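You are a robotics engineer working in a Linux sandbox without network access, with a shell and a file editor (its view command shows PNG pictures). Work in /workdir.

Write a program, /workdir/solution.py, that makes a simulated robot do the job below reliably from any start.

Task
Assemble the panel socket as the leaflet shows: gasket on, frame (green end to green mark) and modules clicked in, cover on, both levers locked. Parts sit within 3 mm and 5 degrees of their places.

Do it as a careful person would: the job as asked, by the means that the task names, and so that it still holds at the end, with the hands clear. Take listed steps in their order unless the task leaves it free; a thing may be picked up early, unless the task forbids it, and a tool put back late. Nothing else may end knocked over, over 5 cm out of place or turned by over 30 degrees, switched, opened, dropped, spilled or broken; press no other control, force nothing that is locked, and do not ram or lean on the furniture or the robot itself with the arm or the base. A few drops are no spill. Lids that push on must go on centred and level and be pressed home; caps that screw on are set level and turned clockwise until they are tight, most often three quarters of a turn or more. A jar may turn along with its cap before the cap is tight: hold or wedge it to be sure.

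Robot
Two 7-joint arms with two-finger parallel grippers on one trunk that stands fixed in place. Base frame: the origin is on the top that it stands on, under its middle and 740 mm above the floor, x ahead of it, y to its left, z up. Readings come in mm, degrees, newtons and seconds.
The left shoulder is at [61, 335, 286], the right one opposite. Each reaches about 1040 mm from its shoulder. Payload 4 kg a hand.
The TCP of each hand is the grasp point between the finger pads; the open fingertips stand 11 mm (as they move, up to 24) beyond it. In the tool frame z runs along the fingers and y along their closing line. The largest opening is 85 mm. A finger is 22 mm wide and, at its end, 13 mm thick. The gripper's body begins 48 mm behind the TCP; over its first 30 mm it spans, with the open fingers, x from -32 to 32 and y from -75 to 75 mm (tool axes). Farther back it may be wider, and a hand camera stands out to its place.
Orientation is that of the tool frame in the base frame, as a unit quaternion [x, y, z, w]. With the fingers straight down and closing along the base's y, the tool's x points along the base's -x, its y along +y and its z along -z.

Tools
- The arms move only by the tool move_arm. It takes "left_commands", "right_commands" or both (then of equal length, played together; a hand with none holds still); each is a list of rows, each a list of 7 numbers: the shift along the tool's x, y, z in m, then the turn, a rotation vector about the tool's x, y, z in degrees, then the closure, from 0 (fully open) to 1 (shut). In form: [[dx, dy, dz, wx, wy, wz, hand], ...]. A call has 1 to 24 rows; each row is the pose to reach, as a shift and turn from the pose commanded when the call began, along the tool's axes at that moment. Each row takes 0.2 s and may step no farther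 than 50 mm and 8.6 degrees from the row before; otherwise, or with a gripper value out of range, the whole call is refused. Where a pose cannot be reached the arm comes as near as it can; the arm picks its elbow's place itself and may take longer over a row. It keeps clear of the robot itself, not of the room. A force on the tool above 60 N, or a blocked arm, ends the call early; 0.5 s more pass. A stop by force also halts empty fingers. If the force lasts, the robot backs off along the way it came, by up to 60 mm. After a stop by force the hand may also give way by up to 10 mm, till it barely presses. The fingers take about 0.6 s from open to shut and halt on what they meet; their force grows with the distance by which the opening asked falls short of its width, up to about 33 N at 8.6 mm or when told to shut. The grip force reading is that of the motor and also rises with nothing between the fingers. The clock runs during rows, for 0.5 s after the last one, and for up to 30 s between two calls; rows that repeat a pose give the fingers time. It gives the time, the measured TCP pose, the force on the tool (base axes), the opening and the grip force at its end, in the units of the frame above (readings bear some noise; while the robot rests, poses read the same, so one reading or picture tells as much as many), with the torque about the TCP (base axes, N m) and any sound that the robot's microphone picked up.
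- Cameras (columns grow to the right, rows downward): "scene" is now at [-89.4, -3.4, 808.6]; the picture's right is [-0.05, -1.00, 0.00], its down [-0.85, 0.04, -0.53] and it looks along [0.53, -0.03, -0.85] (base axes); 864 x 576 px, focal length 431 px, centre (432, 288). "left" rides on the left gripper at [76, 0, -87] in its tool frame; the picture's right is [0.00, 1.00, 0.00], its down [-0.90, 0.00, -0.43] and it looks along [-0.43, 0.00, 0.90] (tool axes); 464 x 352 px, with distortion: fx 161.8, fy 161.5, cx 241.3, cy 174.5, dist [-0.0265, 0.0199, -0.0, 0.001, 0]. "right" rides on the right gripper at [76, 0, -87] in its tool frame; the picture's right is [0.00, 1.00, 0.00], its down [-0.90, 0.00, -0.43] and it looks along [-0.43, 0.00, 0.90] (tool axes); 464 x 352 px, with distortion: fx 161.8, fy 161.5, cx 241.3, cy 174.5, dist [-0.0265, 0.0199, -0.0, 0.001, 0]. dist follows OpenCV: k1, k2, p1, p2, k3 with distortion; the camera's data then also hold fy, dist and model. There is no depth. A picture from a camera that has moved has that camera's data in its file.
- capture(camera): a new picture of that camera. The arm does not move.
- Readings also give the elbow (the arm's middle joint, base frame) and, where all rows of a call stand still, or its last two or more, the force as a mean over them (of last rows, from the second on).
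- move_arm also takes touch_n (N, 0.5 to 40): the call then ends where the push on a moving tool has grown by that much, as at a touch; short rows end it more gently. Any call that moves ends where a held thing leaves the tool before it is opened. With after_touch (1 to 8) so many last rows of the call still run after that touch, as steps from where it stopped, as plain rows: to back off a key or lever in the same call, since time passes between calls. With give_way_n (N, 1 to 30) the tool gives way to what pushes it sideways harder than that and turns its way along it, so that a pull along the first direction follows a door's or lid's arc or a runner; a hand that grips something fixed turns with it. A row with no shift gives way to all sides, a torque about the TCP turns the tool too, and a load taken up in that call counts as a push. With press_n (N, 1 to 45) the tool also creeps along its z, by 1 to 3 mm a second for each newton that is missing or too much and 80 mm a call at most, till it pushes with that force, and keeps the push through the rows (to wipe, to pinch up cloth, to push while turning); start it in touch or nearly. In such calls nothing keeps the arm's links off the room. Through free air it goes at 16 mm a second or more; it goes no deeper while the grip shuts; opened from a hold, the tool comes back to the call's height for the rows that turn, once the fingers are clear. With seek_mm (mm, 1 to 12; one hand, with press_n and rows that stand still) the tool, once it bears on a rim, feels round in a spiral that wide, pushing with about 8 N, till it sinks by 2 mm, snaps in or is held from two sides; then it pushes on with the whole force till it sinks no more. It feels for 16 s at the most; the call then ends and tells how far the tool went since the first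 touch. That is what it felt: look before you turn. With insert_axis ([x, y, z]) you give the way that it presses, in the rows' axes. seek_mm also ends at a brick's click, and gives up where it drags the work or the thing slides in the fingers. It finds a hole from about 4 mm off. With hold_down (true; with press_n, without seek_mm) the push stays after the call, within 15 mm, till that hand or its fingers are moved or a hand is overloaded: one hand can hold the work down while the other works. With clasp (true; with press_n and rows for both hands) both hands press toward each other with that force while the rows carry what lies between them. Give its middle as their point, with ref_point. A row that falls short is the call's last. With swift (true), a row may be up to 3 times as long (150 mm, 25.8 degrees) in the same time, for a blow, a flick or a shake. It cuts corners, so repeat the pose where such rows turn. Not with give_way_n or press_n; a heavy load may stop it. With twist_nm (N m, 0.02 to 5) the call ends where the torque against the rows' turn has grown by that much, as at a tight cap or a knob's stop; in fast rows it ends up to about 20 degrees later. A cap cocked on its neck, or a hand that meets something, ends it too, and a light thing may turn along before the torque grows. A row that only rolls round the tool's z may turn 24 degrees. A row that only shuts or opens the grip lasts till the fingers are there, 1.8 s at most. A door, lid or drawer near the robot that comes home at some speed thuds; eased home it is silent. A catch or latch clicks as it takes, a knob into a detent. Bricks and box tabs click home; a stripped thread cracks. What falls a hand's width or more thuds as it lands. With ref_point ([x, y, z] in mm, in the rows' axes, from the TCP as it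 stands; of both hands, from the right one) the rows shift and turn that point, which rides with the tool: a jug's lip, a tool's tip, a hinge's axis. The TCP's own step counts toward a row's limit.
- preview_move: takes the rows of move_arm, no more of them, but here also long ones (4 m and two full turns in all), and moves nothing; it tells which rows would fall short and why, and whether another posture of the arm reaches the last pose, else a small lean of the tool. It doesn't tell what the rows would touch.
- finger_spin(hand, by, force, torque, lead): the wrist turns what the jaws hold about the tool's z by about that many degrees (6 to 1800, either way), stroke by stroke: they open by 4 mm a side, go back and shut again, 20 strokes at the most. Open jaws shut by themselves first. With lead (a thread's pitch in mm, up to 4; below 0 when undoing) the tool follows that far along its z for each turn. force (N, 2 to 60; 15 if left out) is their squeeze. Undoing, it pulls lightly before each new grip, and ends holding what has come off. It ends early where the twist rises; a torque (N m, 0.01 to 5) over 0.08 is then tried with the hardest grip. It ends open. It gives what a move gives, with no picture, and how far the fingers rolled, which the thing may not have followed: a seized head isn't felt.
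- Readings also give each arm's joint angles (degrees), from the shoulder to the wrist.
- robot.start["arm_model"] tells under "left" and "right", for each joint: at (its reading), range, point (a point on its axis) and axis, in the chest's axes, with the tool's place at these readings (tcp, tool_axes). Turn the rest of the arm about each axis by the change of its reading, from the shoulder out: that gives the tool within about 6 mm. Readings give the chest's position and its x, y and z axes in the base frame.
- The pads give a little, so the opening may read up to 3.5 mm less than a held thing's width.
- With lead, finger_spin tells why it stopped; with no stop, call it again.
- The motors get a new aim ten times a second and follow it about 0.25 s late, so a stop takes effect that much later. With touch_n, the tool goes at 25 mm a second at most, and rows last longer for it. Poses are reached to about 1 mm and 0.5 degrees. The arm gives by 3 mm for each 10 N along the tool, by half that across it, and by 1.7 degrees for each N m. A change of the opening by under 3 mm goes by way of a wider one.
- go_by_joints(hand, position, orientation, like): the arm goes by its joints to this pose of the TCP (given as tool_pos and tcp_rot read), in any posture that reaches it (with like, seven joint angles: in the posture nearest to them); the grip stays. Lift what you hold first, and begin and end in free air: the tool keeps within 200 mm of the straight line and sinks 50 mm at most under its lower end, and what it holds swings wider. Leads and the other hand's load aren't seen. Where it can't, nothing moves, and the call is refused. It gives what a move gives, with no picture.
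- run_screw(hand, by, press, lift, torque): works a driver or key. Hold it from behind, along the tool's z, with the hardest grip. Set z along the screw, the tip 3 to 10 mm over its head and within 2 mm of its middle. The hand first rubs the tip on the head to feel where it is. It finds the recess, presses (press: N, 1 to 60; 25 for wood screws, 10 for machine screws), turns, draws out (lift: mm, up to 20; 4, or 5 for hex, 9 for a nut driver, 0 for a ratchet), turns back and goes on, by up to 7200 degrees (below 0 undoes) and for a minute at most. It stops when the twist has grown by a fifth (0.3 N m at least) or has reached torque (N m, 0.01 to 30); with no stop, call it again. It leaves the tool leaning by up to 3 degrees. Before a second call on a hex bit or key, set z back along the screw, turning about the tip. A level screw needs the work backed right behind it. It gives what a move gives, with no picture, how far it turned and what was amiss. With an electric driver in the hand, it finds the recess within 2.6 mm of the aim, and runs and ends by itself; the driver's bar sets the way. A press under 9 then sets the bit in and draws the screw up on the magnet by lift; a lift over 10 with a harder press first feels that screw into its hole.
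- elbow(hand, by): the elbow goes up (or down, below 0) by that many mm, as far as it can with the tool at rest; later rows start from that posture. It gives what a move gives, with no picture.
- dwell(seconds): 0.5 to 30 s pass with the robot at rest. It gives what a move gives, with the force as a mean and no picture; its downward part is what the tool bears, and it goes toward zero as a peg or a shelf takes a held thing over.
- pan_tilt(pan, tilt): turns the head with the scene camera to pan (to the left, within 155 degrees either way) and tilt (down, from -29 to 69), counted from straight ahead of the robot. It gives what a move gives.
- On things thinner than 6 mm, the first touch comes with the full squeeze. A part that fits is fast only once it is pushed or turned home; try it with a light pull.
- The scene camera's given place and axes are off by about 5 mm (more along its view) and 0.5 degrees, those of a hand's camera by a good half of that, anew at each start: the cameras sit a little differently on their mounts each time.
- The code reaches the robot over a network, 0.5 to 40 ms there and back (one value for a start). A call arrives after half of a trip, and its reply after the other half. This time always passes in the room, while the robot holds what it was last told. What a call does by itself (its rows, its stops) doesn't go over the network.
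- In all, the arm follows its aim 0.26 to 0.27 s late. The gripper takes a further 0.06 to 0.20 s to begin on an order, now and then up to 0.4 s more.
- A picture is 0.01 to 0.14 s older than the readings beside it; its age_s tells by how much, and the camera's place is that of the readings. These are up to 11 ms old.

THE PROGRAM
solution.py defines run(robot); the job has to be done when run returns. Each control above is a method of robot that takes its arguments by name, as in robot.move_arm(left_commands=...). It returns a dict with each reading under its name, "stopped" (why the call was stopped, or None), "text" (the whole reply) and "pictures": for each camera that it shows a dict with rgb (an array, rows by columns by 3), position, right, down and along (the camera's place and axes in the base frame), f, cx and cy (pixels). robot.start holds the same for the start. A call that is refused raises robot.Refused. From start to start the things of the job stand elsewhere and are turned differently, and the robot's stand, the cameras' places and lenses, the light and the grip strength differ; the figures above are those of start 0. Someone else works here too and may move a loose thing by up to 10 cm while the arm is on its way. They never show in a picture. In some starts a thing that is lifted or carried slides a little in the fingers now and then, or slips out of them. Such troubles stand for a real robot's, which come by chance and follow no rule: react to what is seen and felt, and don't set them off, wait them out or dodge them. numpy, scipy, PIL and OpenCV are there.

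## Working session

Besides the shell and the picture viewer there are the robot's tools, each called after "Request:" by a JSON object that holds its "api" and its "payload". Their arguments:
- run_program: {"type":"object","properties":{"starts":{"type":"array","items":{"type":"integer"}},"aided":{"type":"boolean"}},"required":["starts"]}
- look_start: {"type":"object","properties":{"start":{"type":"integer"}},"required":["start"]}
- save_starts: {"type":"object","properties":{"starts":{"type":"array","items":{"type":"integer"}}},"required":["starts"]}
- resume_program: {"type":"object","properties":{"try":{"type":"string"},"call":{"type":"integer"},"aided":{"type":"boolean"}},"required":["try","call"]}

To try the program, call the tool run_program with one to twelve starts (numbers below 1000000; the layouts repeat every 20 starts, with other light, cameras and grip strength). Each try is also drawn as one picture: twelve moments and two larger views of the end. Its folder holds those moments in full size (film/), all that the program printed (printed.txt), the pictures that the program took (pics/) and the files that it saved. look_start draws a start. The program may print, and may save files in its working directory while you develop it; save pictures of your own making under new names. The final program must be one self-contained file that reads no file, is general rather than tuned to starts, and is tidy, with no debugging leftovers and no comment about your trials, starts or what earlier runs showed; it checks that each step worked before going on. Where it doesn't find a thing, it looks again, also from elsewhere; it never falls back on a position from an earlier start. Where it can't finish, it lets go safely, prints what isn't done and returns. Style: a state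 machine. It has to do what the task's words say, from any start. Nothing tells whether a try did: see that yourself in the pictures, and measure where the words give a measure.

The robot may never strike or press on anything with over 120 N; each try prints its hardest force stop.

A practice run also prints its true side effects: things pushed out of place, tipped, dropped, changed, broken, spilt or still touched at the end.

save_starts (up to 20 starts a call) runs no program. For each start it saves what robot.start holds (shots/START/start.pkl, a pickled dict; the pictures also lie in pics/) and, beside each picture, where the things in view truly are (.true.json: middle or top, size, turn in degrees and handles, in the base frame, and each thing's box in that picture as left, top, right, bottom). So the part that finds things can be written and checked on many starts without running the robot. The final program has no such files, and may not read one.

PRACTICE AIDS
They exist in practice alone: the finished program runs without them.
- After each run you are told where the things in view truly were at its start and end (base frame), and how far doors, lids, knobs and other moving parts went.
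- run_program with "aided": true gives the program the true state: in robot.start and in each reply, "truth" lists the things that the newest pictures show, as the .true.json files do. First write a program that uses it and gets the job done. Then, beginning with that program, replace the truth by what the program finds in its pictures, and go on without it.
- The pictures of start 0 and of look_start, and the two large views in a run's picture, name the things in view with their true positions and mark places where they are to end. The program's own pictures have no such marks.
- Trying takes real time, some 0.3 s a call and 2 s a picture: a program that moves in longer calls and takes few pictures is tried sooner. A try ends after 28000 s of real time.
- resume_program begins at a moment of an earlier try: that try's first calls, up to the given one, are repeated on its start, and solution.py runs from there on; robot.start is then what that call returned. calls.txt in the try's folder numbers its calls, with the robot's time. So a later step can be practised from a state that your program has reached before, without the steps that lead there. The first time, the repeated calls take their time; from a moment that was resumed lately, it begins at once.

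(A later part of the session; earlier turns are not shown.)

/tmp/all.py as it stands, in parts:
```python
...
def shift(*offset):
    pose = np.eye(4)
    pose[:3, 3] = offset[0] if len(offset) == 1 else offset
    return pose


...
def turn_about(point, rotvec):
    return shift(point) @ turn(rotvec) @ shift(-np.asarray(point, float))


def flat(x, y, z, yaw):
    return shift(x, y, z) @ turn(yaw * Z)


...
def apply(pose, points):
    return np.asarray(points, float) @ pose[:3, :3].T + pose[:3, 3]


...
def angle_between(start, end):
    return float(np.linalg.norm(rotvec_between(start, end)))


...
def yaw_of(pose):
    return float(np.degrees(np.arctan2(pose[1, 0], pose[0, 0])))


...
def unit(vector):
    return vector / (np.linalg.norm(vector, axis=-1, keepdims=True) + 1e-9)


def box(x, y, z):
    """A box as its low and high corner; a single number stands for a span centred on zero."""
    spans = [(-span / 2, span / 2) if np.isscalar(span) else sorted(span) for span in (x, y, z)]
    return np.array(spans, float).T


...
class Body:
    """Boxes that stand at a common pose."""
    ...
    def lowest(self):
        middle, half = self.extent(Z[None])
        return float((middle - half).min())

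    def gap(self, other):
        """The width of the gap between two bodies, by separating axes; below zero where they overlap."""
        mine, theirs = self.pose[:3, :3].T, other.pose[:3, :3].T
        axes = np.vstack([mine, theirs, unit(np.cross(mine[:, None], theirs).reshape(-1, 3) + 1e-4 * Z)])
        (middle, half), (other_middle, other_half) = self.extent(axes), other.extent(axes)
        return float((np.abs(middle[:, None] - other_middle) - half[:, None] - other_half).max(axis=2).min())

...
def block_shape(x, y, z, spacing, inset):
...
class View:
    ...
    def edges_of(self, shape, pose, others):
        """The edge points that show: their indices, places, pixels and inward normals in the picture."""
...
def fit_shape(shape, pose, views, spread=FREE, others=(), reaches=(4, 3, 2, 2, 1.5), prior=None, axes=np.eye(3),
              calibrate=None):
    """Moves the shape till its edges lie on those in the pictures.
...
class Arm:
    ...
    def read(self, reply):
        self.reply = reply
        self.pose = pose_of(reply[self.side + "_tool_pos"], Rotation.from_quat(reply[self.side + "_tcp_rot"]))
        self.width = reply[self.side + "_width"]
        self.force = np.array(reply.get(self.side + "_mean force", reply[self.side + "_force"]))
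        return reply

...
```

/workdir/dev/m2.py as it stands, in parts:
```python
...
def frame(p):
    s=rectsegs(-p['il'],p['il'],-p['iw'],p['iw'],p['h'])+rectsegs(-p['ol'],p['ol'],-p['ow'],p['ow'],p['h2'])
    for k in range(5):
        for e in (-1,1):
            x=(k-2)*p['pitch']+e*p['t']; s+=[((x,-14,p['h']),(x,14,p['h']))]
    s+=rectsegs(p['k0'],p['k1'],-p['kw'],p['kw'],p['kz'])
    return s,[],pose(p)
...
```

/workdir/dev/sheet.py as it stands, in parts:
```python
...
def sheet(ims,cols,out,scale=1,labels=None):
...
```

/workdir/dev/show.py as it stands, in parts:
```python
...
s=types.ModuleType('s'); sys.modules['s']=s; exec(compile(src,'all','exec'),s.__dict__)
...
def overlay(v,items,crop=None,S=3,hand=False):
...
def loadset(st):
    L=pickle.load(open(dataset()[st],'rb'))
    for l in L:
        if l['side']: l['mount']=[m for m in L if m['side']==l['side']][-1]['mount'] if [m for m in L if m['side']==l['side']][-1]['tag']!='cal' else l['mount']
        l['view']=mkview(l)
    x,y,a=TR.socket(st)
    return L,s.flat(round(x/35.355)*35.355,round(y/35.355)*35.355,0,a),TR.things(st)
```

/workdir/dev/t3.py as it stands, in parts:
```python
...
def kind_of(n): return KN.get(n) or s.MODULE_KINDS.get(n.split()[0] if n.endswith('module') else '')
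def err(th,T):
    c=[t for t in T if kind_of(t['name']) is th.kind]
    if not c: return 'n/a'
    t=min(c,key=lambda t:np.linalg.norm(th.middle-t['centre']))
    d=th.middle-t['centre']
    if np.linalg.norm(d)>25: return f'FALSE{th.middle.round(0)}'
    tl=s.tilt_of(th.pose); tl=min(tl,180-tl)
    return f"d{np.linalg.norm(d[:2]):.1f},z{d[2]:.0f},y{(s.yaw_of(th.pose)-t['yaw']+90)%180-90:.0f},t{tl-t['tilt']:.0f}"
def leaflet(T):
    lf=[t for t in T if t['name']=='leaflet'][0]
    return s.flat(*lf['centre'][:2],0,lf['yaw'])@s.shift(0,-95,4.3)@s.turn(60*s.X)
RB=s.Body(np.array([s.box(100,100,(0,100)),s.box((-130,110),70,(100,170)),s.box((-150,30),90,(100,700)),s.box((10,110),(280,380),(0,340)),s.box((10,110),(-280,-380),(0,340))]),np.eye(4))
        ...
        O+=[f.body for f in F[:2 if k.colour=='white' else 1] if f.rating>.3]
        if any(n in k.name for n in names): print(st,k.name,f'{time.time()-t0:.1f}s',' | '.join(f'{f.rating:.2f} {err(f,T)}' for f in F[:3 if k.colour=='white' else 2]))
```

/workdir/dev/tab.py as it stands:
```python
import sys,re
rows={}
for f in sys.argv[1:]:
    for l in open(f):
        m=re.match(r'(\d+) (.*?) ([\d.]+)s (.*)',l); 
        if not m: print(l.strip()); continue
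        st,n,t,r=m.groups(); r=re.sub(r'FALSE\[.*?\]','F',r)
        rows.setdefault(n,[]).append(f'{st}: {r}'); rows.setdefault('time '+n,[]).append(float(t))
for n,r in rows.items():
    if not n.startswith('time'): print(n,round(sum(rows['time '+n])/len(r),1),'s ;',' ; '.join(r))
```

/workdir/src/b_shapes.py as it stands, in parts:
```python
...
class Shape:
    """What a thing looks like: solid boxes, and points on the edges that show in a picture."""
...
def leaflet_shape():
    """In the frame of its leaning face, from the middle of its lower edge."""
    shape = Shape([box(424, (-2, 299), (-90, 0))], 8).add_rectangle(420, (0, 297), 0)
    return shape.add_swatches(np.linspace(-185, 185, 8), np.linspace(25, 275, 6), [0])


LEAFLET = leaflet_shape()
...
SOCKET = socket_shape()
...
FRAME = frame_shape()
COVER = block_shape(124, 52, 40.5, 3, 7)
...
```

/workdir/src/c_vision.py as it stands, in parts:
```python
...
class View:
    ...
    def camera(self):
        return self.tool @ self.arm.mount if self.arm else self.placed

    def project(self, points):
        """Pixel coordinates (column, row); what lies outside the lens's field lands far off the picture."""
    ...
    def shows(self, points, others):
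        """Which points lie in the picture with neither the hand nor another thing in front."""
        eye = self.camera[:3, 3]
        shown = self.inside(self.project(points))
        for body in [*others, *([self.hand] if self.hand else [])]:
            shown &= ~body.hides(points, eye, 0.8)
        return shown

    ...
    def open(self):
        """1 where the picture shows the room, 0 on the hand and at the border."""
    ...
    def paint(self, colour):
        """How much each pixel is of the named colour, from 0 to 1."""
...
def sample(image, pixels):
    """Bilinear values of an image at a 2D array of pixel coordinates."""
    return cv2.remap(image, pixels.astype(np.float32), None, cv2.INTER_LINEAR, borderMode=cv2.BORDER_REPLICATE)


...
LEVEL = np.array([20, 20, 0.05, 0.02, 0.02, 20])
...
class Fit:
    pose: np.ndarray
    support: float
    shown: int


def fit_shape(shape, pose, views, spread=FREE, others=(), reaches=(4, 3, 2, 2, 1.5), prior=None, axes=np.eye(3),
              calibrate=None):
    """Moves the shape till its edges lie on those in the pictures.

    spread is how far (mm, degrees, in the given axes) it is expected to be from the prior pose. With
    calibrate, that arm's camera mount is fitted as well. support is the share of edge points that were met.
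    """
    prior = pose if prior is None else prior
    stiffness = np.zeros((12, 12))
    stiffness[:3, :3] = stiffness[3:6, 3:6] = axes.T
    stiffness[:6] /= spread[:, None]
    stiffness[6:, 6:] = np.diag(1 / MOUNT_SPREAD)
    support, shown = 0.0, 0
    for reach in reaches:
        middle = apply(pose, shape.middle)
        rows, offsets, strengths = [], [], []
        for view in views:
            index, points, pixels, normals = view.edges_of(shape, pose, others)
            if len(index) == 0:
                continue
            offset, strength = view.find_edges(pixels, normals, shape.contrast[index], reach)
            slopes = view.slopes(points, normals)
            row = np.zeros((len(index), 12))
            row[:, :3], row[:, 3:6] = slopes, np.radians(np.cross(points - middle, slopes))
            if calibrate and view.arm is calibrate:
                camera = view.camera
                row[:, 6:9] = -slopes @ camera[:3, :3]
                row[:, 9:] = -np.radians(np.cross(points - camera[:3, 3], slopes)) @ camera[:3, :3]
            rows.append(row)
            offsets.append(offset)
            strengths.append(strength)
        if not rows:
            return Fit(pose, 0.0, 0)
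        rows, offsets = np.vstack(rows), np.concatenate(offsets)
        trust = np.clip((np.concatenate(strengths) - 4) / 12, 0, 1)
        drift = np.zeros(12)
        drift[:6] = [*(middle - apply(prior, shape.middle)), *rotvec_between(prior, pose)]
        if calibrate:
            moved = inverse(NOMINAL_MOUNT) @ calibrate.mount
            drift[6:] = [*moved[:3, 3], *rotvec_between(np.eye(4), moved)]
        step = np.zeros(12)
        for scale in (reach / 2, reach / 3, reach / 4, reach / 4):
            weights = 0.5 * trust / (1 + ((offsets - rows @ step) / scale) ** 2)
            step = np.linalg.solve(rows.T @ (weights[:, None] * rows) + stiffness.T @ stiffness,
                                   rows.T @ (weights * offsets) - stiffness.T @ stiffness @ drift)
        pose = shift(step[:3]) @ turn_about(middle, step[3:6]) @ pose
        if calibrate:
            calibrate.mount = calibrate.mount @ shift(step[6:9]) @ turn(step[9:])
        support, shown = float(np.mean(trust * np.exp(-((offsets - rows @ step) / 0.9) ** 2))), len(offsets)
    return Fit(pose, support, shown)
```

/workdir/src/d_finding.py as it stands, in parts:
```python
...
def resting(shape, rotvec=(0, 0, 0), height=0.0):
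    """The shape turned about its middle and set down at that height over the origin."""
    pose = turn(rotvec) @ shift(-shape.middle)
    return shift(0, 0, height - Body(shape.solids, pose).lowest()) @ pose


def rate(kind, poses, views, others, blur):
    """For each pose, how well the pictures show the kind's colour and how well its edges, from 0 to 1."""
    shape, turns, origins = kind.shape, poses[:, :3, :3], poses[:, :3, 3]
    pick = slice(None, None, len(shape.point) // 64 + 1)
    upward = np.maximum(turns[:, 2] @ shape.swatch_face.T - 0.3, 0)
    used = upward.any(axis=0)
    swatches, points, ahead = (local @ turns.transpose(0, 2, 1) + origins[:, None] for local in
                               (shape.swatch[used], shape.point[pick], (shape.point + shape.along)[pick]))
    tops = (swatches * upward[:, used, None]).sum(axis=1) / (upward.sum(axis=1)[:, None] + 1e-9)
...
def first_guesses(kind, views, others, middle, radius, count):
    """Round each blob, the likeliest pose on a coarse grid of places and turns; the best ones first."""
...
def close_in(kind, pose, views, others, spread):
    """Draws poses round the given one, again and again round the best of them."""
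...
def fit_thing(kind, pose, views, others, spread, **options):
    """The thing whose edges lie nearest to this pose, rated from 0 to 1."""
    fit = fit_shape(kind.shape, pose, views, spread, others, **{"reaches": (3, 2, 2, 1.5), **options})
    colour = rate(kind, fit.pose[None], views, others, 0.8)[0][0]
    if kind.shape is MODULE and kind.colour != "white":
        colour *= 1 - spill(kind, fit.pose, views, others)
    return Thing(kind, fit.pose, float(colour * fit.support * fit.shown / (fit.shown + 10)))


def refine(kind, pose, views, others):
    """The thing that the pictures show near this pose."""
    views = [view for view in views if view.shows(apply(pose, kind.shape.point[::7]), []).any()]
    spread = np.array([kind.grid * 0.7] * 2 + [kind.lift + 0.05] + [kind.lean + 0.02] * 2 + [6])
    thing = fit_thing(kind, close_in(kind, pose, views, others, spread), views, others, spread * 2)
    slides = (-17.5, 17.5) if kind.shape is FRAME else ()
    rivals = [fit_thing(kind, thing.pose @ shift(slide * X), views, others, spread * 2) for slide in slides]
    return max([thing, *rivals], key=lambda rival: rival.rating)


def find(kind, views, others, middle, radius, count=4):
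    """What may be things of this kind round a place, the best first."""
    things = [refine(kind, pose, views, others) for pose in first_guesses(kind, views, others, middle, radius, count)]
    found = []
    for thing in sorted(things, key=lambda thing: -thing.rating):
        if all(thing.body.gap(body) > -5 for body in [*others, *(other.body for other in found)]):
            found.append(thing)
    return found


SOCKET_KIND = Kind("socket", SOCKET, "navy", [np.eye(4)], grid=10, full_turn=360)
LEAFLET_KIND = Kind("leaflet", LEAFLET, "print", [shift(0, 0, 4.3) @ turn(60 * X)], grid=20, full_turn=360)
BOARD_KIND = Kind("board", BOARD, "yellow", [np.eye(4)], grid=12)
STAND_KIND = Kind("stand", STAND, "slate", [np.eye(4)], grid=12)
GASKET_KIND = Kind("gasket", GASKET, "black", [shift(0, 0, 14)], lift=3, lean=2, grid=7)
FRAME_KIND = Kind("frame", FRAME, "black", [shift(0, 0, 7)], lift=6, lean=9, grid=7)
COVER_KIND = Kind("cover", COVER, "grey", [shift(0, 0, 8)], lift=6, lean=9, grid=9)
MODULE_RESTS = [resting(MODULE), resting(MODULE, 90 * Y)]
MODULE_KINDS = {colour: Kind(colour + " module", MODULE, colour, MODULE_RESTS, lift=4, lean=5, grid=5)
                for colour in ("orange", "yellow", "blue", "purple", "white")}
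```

View /workdir/dev/v.png

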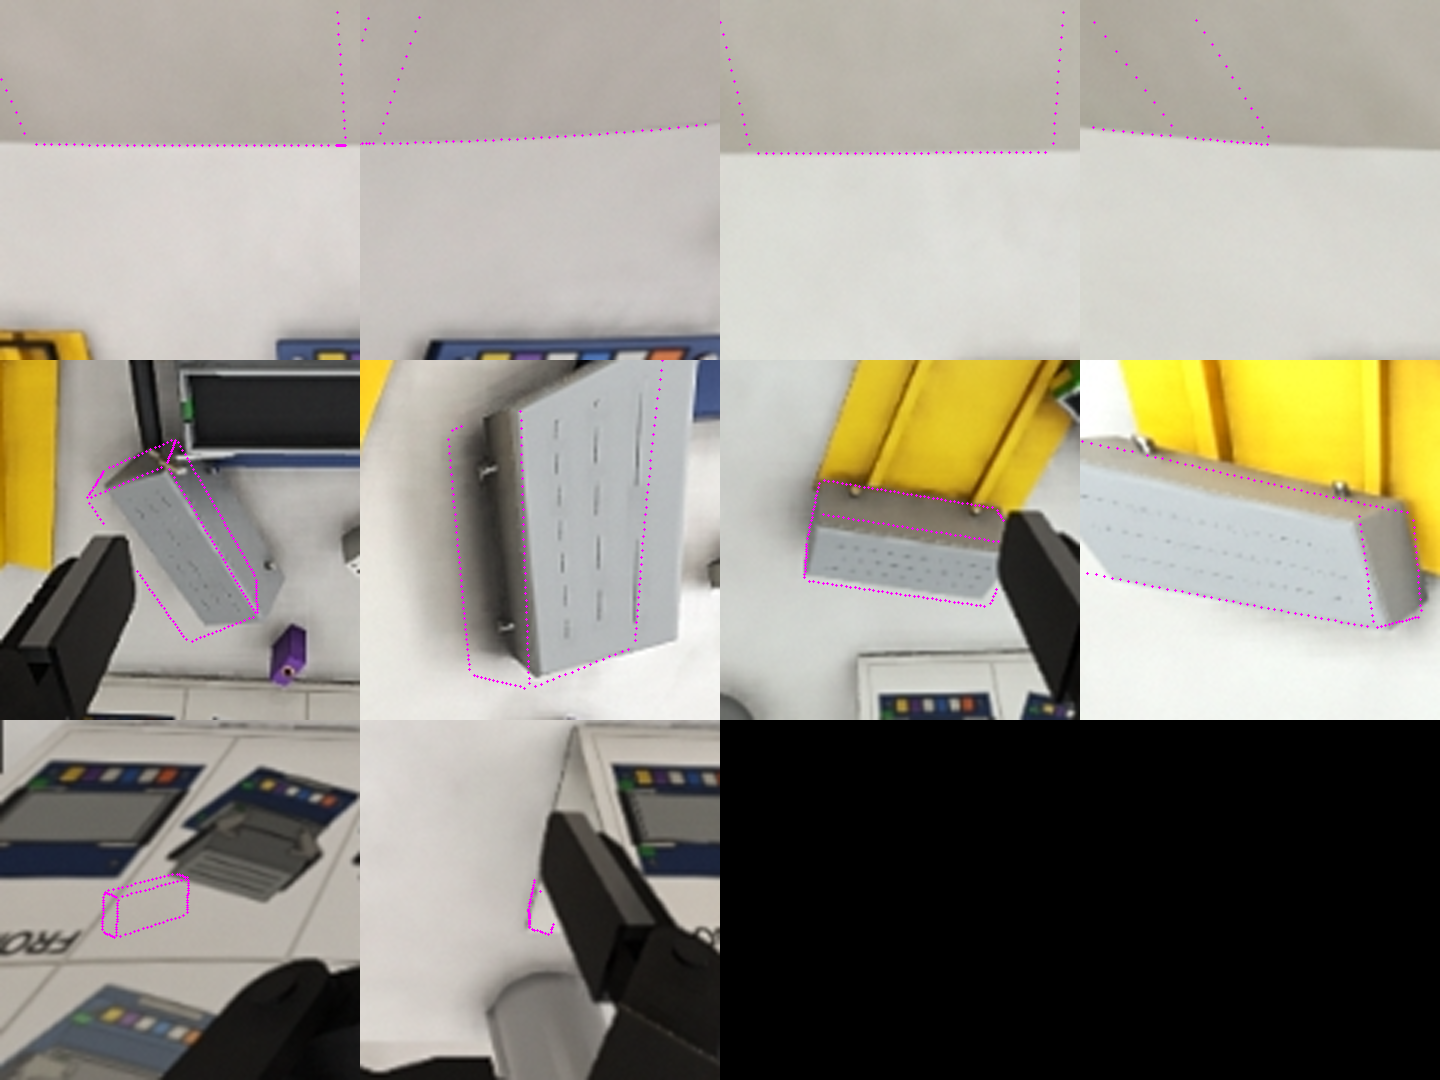

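```bash
cd /workdir; python3 - <<'E'
p='src/c_vision.py'; t=open(p).read()
t=t.replace('''    support: float
    shown: int
''','''    support: float
    enclosure: float
''')
t=t.replace("support is the share of edge points that were met.\n","support is the share of edge points that were\n    met, and enclosure tells whether these lie on several sides of the shape.\n")
t=t.replace("    support, shown = 0.0, 0\n","").replace("rows, offsets, strengths = [], [], []","rows, offsets, strengths, sides = [], [], [], []")
t=t.replace("            strengths.append(strength)\n","            strengths.append(strength)\n            sides.append(unit(np.cross(points - view.camera[:3, 3], np.cross(slopes, points - view.camera[:3, 3]))))\n")
t=t.replace("return Fit(pose, 0.0, 0)","return Fit(pose, 0.0, 0.0)")
a=t.index("        support, shown = float(np.mean")
t=t[:a]+'''    met = trust * np.exp(-((offsets - rows @ step) / 0.9) ** 2)
    level = [axis for axis in pose[:3, :3].T if abs(axis[2]) < abs(pose[2, :3]).max()]
    on_side = np.maximum(np.vstack(sides) @ np.transpose([*level, *np.negative(level)]) - 0.4, 0)
    by_side = np.sort(met @ on_side / (on_side.sum(axis=0) + 1))
    return Fit(pose, float(met.mean()), float(min(1, by_side[1] / 0.45)))
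'''
t=t.replace("unit(np.cross(points - view.camera[:3, 3], np.cross(slopes, points - view.camera[:3, 3])))","unit(slopes * [1, 1, 0])")
open(p,'w').write(t)

p='src/b_shapes.py'; t=open(p).read()
t=t.replace("Shape([box(424, (-2, 299), (-90, 0))], 8)","Shape([box(424, (-2, 299), (-60, 0)), box(424, (0, 190), (-170, 0))], 8)")
open(p,'w').write(t)

p='src/d_finding.py'; t=open(p).read()
t=t.replace("float(colour * fit.support * fit.shown / (fit.shown + 10))","float(colour * fit.support * fit.enclosure)")
a=t.index('def refine'); b=t.index('SOCKET_KIND =')
t=t[:a]+'''def refine(kind, pose, views, others):
    """The thing that the pictures show near this pose; where they allow it, it stands level on the table."""
    views = [view for view in views if view.shows(apply(pose, kind.shape.point[::7]), []).any()]
    spread = np.array([kind.grid * 0.7] * 2 + [kind.lift + 0.05] + [kind.lean + 0.02] * 2 + [6])
    thing = fit_thing(kind, close_in(kind, pose, views, others, spread), views, others, spread * 2)
    slides = (-17.5, 17.5) if kind.shape is FRAME else ()
    rivals = [fit_thing(kind, thing.pose @ shift(slide * X), views, others, spread * 2) for slide in slides]
    thing = max([thing, *rivals], key=lambda rival: rival.rating)
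    pose = levelled(kind.shape, thing.pose)
    if kind.lift and thing.body.lowest() < 5 and angle_between(pose, thing.pose) < 12:
        level = fit_thing(kind, pose, views, others, LEVEL, reaches=(4, 3, 2, 1.5))
        if level.rating > 0.92 * thing.rating:
            return level
    return thing


def find(kind, views, others, middle, radius, count=4):
    """What may be things of this kind round a place, the best first."""
    things = [refine(kind, pose, views, others) for pose in first_guesses(kind, views, others, middle, radius, count)]
    found = []
    for thing in sorted(things, key=lambda thing: -thing.rating):
        apart = all(np.linalg.norm(thing.middle - other.middle) > 14 and thing.body.gap(other.body) > -4 for other in found)
        if apart and all(thing.body.gap(body) > -10 for body in others):
            found.append(thing)
    return found


def patch_of(thing, points, face, views, others):
    """For each picture that shows it well, the pixels of a patch on one of the thing's faces."""
    points, face = apply(thing.pose, points), thing.pose[:3, :3] @ face
    return [(view, view.project(points)[None]) for view in views
            if unit(view.camera[:3, 3] - points.mean(axis=0)) @ face > 0.35 and view.shows(points, others).all()]


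def holes_on(module, end, views, others):
    """How spotted one end of a module is (1: its top, -1: its foot); None where no picture shows it."""
    points = [(x, y, 17 + 17 * end) for x in np.linspace(-4.5, 4.5, 7) for y in np.linspace(-11.5, 11.5, 17)]
    spots = []
    for view, pixels in patch_of(module, points, end * Z, views, others):
        colours = sample(view.rgb, pixels)[0]
        plane = np.column_stack([np.array(points)[:, :2], np.ones(len(points))])
        rest = colours - plane @ np.linalg.lstsq(plane, colours, rcond=None)[0]
        spots.append(rest.std(axis=0).max() / colours.mean(axis=0).max())
    return max(spots, default=None)


def green_at(frame, end, views, others):
    """How green the frame's end is."""
    shares = []
    for view in views:
        points = apply(frame.pose, [(end * x, y, z) for x in (52, 56) for y in (-3, 0, 3) for z in (14, 18, 22)])
        pixels = view.project(points)[view.shows(points, others)]
        shares += list(sample(view.paint("green"), pixels[None])[0]) if len(pixels) else []
    return float(np.mean(shares)) if shares else 0.0


'''+t[b:]
t=t.replace('''def rate(kind''','''def levelled(shape, pose):
    """The pose, tipped about the shape's middle onto its lowest face and set on the table."""
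    up = max([*pose[:3, :3].T, *-pose[:3, :3].T], key=lambda axis: axis[2])
    pose = turn_about(apply(pose, shape.middle), unit(np.cross(up, Z)) * np.degrees(np.arccos(min(up[2], 1)))) @ pose
    return shift(0, 0, -Body(shape.solids, pose).lowest()) @ pose


def rate(kind''')
t=t.replace('[shift(0, 0, 7)], lift=6, lean=9, grid=7)','[resting(FRAME, roll * X, 3) for roll in (0, -20, 20)], lift=6, lean=7, grid=6)')
t=t.replace('[shift(0, 0, 8)], lift=6, lean=9, grid=9)','[resting(COVER, roll * X, 3) for roll in (0, -16, 16)], lift=6, lean=7, grid=7)')
t=t.replace("for pose in first_guesses(kind, views, others, middle, radius, count)]","for pose in first_guesses(kind, views, others, middle, radius, count)]")
open(p,'w').write(t)
E
cat > dev/t5.py <<'E'
import sys,time; sys.path.insert(0,'dev')
from t3 import *
for st in list(map(int,sys.argv[1].split(','))):
    L,S,T=loadset(st)
    N=[l for l in L if l['tag']=='near']
    def body(t):
        k=kind_of(t['name']); return s.Body(k.shape.solids,s.flat(*t['centre'],t['yaw'])@s.shift(-k.shape.middle))
    for t in T:
        k=kind_of(t['name']); V=[l['view'] for l in N if l['about']['centre']==t['centre']]
        if not V: continue
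        O=[RB,s.Body(s.SOCKET.solids,S),s.Body(s.LEAFLET.solids,leaflet(T))]+[body(u) for u in T if u is not t and kind_of(u['name']) and u['tilt']<12]
        t0=time.time(); F=s.find(k,V,O,np.array(t['centre']),25,3); dt=time.time()-t0
        x=''
        if F and k.shape is s.MODULE: x=' h'+'/'.join('-' if h is None else f'{h:.2f}' for h in [s.holes_on(F[0],e,V,O) for e in(1,-1)])
        if F and k.shape is s.FRAME:
            e=1 if abs((s.yaw_of(F[0].pose)-t['yaw']+180)%360-180)<90 else -1; x=f' g{s.green_at(F[0],e,V,O):.2f}/{s.green_at(F[0],-e,V,O):.2f}'
        print(st,k.name,f'{dt:.1f}s',' | '.join(f'{f.rating:.2f} {err(f,T)}' for f in F[:1])+x)
E
(python3 dev/t3.py cover,white,frame,blue 0,3,10,2,4,5 > /tmp/a.txt &  python3 dev/t3.py cover,white,frame,blue 7,8,13,14,15,16 > /tmp/b.txt; wait); python3 dev/tab.py /tmp/a.txt /tmp/b.txt; echo NEAR; (python3 dev/t5.py 0,3,10,2,4,5 > /tmp/a.txt &  python3 dev/t5.py 7,8,13,14,15,16 > /tmp/b.txt; wait); python3 dev/tab.py /tmp/a.txt /tmp/b.txt
```

```text
frame 10.5 s ; 0: 0.63 d2.1,z-0,y0,t0 ; 3: 0.57 d2.1,z-2,y-0,t5 | 0.23 F ; 10: 0.52 d1.6,z-2,y-0,t0 | 0.05 F ; 2: 0.57 d6.3,z-9,y1,t3 ; 4: 0.53 d1.1,z-0,y-0,t0 ; 5: 0.66 d1.0,z-1,y1,t1 ; 7: 0.83 d1.2,z-2,y-0,t1 ; 8: 0.65 d1.8,z-1,y0,t1 ; 13: 0.71 d1.6,z0,y-0,t4 ; 14: 0.69 d1.1,z-0,y-0,t3 ; 15: 0.64 d1.3,z-2,y0,t5 ; 16: 0.65 d1.8,z-2,y0,t1 | 0.02 F
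cover 10.6 s ; 0: 0.76 d0.7,z-3,y0,t-0 ; 3: 0.74 d2.0,z-2,y-0,t-0 ; 10: 0.57 d0.8,z-3,y-0,t0 ; 2: 0.80 d0.8,z-2,y0,t-0 | 0.05 F ; 4: 0.81 d0.4,z-1,y-0,t-1 | 0.00 F ; 5: 0.85 d0.4,z-2,y0,t0 | 0.00 F ; 7: 0.68 d0.5,z-2,y0,t-1 ; 8: 0.87 d0.7,z-2,y0,t-1 ; 13: 0.81 d0.6,z-2,y0,t-0 ; 14: 0.82 d0.3,z-1,y-0,t-1 ; 15: 0.72 d0.4,z-3,y0,t1 ; 16: 0.72 d0.3,z-2,y0,t0
blue module 2.6 s ; 0: 0.56 d0.5,z-1,y1,t1 ; 3: 0.61 d0.8,z-0,y0,t0 ; 10: 0.46 d1.0,z-0,y0,t0 ; 2: 0.46 d0.4,z0,y0,t0 ; 4: 0.45 d0.8,z-0,y-1,t0 ; 5: 0.56 d0.7,z-0,y0,t0 ; 7: 0.68 d0.5,z-1,y1,t0 ; 8: 0.57 d0.2,z-1,y1,t1 ; 13: 0.74 d0.2,z-1,y-0,t1 ; 14: 0.54 d0.4,z-0,y2,t0 ; 15: 0.84 d0.6,z-1,y-0,t-1 ; 16: 0.48 d0.4,z-0,y2,t0
white module 10.6 s ; 0: 0.68 d0.6,z0,y4,t0 | 0.63 d0.4,z-2,y1,t1 | 0.04 F ; 3: 0.86 d1.1,z-1,y-84,t-0 | 0.59 d2.2,z-0,y-1,t0 | 0.02 F ; 10: 0.67 d0.8,z-2,y1,t2 | 0.63 d0.9,z-0,y-3,t0 | 0.08 F ; 2: 0.78 d0.3,z-0,y0,t0 | 0.72 d0.5,z-0,y-0,t0 | 0.04 F ; 4: 0.69 d0.5,z-0,y1,t0 | 0.67 d0.6,z-0,y1,t0 | 0.07 F ; 5: 0.81 d1.2,z-0,y0,t0 | 0.76 d0.5,z-0,y1,t0 | 0.09 F ; 7: 0.75 d0.9,z-0,y-0,t0 | 0.70 d0.1,z-0,y1,t0 | 0.04 F ; 8: 0.81 d0.5,z-0,y0,t0 | 0.77 d0.2,z-0,y1,t0 | 0.09 F ; 13: 0.88 d0.4,z-0,y-1,t0 | 0.77 d1.3,z-0,y-0,t0 | 0.04 F ; 14: 0.81 d0.3,z-0,y1,t0 | 0.77 d0.2,z-0,y1,t0 | 0.07 F ; 15: 0.76 d0.7,z-0,y-1,t0 | 0.75 d0.2,z-0,y-0,t0 | 0.05 F ; 16: 0.74 d4.2,z-3,y-0,t12 | 0.73 d1.1,z-0,y0,t0 | 0.07 F
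NEAR
gasket 0.9 s ; 0: 0.93 d0.7,z-2,y-0,t1 ; 3: 0.89 d0.3,z-1,y0,t2 ; 10: 0.94 d0.9,z-2,y0,t1 ; 2: 0.95 d0.3,z-2,y-0,t1 ; 4: 0.85 d1.1,z-2,y-0,t1 ; 5: 0.93 d0.4,z-2,y0,t0 ; 7: 0.94 d0.2,z-2,y0,t1 ; 8: 0.92 d0.4,z-2,y-0,t0 ; 13: 0.94 d0.2,z-2,y0,t0 ; 14: 0.88 d0.5,z-2,y-0,t1 ; 15: 0.90 d0.5,z-2,y0,t0 ; 16: 0.88 d0.4,z-1,y-0,t1
cover 2.0 s ; 0: 0.89 d1.1,z-3,y0,t-1 ; 3: 0.76 d1.1,z-3,y0,t-3 ; 10: 0.84 d0.6,z-3,y-0,t0 ; 2:  ; 4: 0.70 d2.1,z-2,y0,t0 ; 5: 0.93 d0.1,z-2,y0,t0 ; 7: 0.75 d1.7,z-5,y0,t-0 ; 8: 0.31 d4.0,z1,y0,t-11 ; 13: 0.90 d0.7,z-3,y0,t-0 ; 14: 0.83 d0.6,z-2,y-0,t-1 ; 15: 0.80 d1.2,z-5,y1,t-3 ; 16: 0.90 d0.1,z-2,y0,t-0
frame 2.7 s ; 0: 0.61 d3.5,z-22,y0,t14 g0.00/0.00 ; 3: 0.63 d2.0,z-3,y0,t4 g0.50/0.00 ; 10: 0.47 F g0.00/0.00 ; 2: 0.54 F g0.00/0.00 ; 4: 0.41 d0.8,z-0,y-0,t0 g0.07/0.00 ; 5: 0.59 d1.0,z-0,y1,t0 g0.26/0.00 ; 7: 0.79 d1.5,z-1,y-0,t1 g0.20/0.00 ; 8: 0.77 d2.1,z-1,y-0,t1 g0.45/0.00 ; 13: 0.75 d1.4,z-1,y-1,t1 g0.09/0.00 ; 14: 0.80 d1.4,z-0,y-0,t1 g0.34/0.00 ; 15: 0.77 d1.6,z-1,y0,t0 g0.11/0.00 ; 16: 0.80 d1.3,z-1,y0,t-0 g0.21/0.00
orange module 1.3 s ; 0: 0.84 d0.5,z-0,y-0,t0 h0.28/- ; 3: 0.84 d0.5,z-0,y-1,t0 h0.25/- ; 10: 0.89 d0.9,z-0,y-1,t0 h0.28/- ; 2: 0.85 d0.4,z-0,y1,t0 h0.30/- ; 4: 0.89 d1.3,z-0,y1,t0 h0.20/- ; 5: 0.83 d0.3,z-0,y1,t0 h0.24/- ; 7: 0.86 d0.5,z-0,y1,t0 h0.30/- ; 8: 0.84 d0.2,z-0,y-0,t0 h0.25/- ; 13: 0.81 d0.2,z-0,y-0,t0 h0.24/- ; 14: 0.85 d0.2,z-0,y1,t0 h0.24/- ; 15: 0.80 d0.7,z0,y1,t0 h0.23/- ; 16: 0.89 d0.6,z-2,y0,t1 h0.22/-
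white module 1.3 s ; 0: 0.73 d0.9,z-0,y-1,t0 h0.18/- ; 0: 0.63 d1.8,z-10,y-2,t3 h-/- ; 3: 0.81 d0.0,z0,y-26,t-0 h-/- ; 3: 0.71 d0.8,z0,y2,t0 h0.14/- ; 10: 0.46 d5.5,z-2,y0,t16 h0.08/- ; 10: 0.76 d0.7,z-0,y2,t0 h0.09/- ; 2: 0.78 d0.5,z-0,y0,t0 h0.22/- ; 2: 0.69 d4.4,z-4,y0,t12 h0.19/- ; 4: 0.75 d0.7,z-0,y0,t0 h0.08/- ; 4: 0.73 d0.5,z-0,y-0,t0 h0.08/- ; 5: 0.65 d0.6,z-0,y0,t0 h0.14/- ; 5: 0.68 d0.2,z-0,y1,t0 h0.13/- ; 7: 0.76 d0.8,z-0,y-1,t0 h0.20/- ; 7: 0.80 d1.8,z-2,y2,t6 h0.22/- ; 8: 0.68 d0.6,z-0,y-0,t0 h0.15/- ; 8: 0.67 d3.5,z-2,y-2,t12 h0.15/- ; 13: 0.74 d0.4,z-0,y-1,t0 h0.16/- ; 13: 0.58 d4.0,z-5,y2,t15 h0.14/- ; 14: 0.73 d0.9,z-0,y1,t0 h0.13/- ; 14: 0.72 d0.1,z-0,y2,t0 h0.13/- ; 15: 0.72 d0.8,z-0,y-1,t0 h0.12/- ; 15: 0.64 d0.7,z-0,y1,t0 h0.12/- ; 16: 0.69 d0.3,z-0,y3,t0 h0.12/- ; 16: 0.66 d2.8,z-2,y3,t11 h0.11/-
blue module 1.4 s ; 0: 0.70 d0.9,z-0,y0,t0 h0.29/- ; 3: 0.58 d0.5,z-0,y-1,t0 h0.28/- ; 10: 0.51 d0.5,z0,y-1,t0 h0.30/- ; 2: 0.69 d0.4,z-0,y1,t0 h0.32/- ; 4: 0.63 d1.1,z0,y-0,t0 h0.19/- ; 5: 0.66 d0.4,z-0,y-0,t0 h0.25/- ; 7:  ; 8: 0.65 d0.0,z-0,y0,t0 h0.25/- ; 13: 0.67 d0.3,z-0,y1,t0 h0.27/- ; 14: 0.70 d0.2,z0,y2,t0 h0.25/- ; 15: 0.86 d0.5,z0,y-3,t-0 h-/- ; 16: 0.72 d0.2,z0,y-1,t0 h0.23/-
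purple module 1.2 s ; 0: 0.56 d0.4,z-0,y-1,t0 h0.31/- ; 3: 0.61 d0.4,z-1,y1,t1 h0.33/- ; 10: 0.63 d0.4,z-2,y-1,t1 h0.37/- ; 2: 0.56 d0.8,z-0,y-1,t0 h0.30/- ; 4: 0.56 d1.0,z-1,y1,t1 h0.24/- ; 5: 0.52 d0.2,z-0,y-3,t0 h0.31/- ; 7: 0.61 d0.6,z-1,y-1,t1 h0.36/- ; 8: 0.64 d0.2,z-0,y0,t2 h0.28/- ; 13: 0.59 d0.6,z-0,y-0,t1 h0.34/- ; 14: 0.51 d0.4,z-0,y-0,t0 h0.31/- ; 15: 0.50 d0.1,z-0,y2,t0 h0.30/- ; 16: 0.48 d0.2,z-0,y1,t0 h0.29/-
yellow module 1.3 s ; 0: 0.81 d0.4,z0,y0,t0 h0.15/- ; 3: 0.82 d0.6,z-0,y0,t0 h0.13/- ; 10: 0.84 d0.9,z0,y1,t0 h0.14/- ; 2: 0.88 d0.2,z-0,y0,t0 h0.14/- ; 4: 0.83 d0.7,z-0,y1,t0 h0.07/- ; 5: 0.79 d0.7,z-0,y-2,t0 h0.11/- ; 7: 0.79 d0.4,z-0,y1,t0 h0.16/- ; 8: 0.81 d0.5,z-0,y-0,t0 h0.11/- ; 13: 0.88 d0.4,z-0,y0,t0 h0.10/- ; 14: 0.85 d0.3,z-0,y1,t0 h0.10/- ; 15: 0.77 d0.1,z-0,y1,t0 h0.10/- ; 16: 0.79 d0.3,z-0,y1,t0 h0.09/-
```

```bash
cd /workdir; cat > dev/t6.py <<'E'
import sys,time; sys.path.insert(0,'dev')
from t3 import *
ims=[]
def crop(v,shape,P,h=70,S=3):
    q=np.clip(v.project(s.apply(P,shape.middle)).astype(int),[h,h],[464-h,352-h]); return overlay(v,[(shape,P)],(q[0]-h,q[1]-h,q[0]+h,q[1]+h),S)
L,S,T=loadset(10); t=[t for t in T if 'cover' in t['name']][0]
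P=s.flat(*t['centre'][:2],0,t['yaw']); V=[l['view'] for l in L if l['side']]
V=sorted(V,key=lambda v:-len(v.edges_of(s.COVER,P,[s.Body(s.SOCKET.solids,S)])[0])*1/np.linalg.norm(v.camera[:3,3]-P[:3,3]))[:10]
for z in (40.5,39,38,37,36):
  for w in (52,51,50):
    sh=s.block_shape(72+w,w,z,3,7); f=s.fit_shape(sh,P,V,s.LEVEL,[s.Body(s.SOCKET.solids,S)]); print(z,w,round(f.support,3),end='; ')
f=s.fit_shape(s.COVER,P,V,s.LEVEL)
ims+=[crop(v,s.COVER,f.pose) for v in V[:4]]
for st in (0,5):
  L,S,T=loadset(st); t=[t for t in T if 'frame' in t['name']][0]
  P=s.flat(*t['centre'][:2],0,t['yaw'])@s.shift(-1.5,0,0); V=[l['view'] for l in L if l['tag']=='near' and l['about']['name']==t['name']]
  f=s.fit_shape(s.FRAME,P,V,s.LEVEL); print(f.support)
  ims+=[crop(v,s.FRAME,f.pose) for v in V]
sheet(ims,4,'dev/v.png',1)
E
python3 dev/t6.py
```

```text
40.5 52 0.604; 40.5 51 0.707; 40.5 50 0.648; 39 52 0.766; 39 51 0.785; 39 50 0.689; 38 52 0.832; 38 51 0.718; 38 50 0.658; 37 52 0.756; 37 51 0.627; 37 50 0.574; 36 52 0.622; 36 51 0.53; 36 50 0.491; 0.8220838546477588
0.7959331889359207
```

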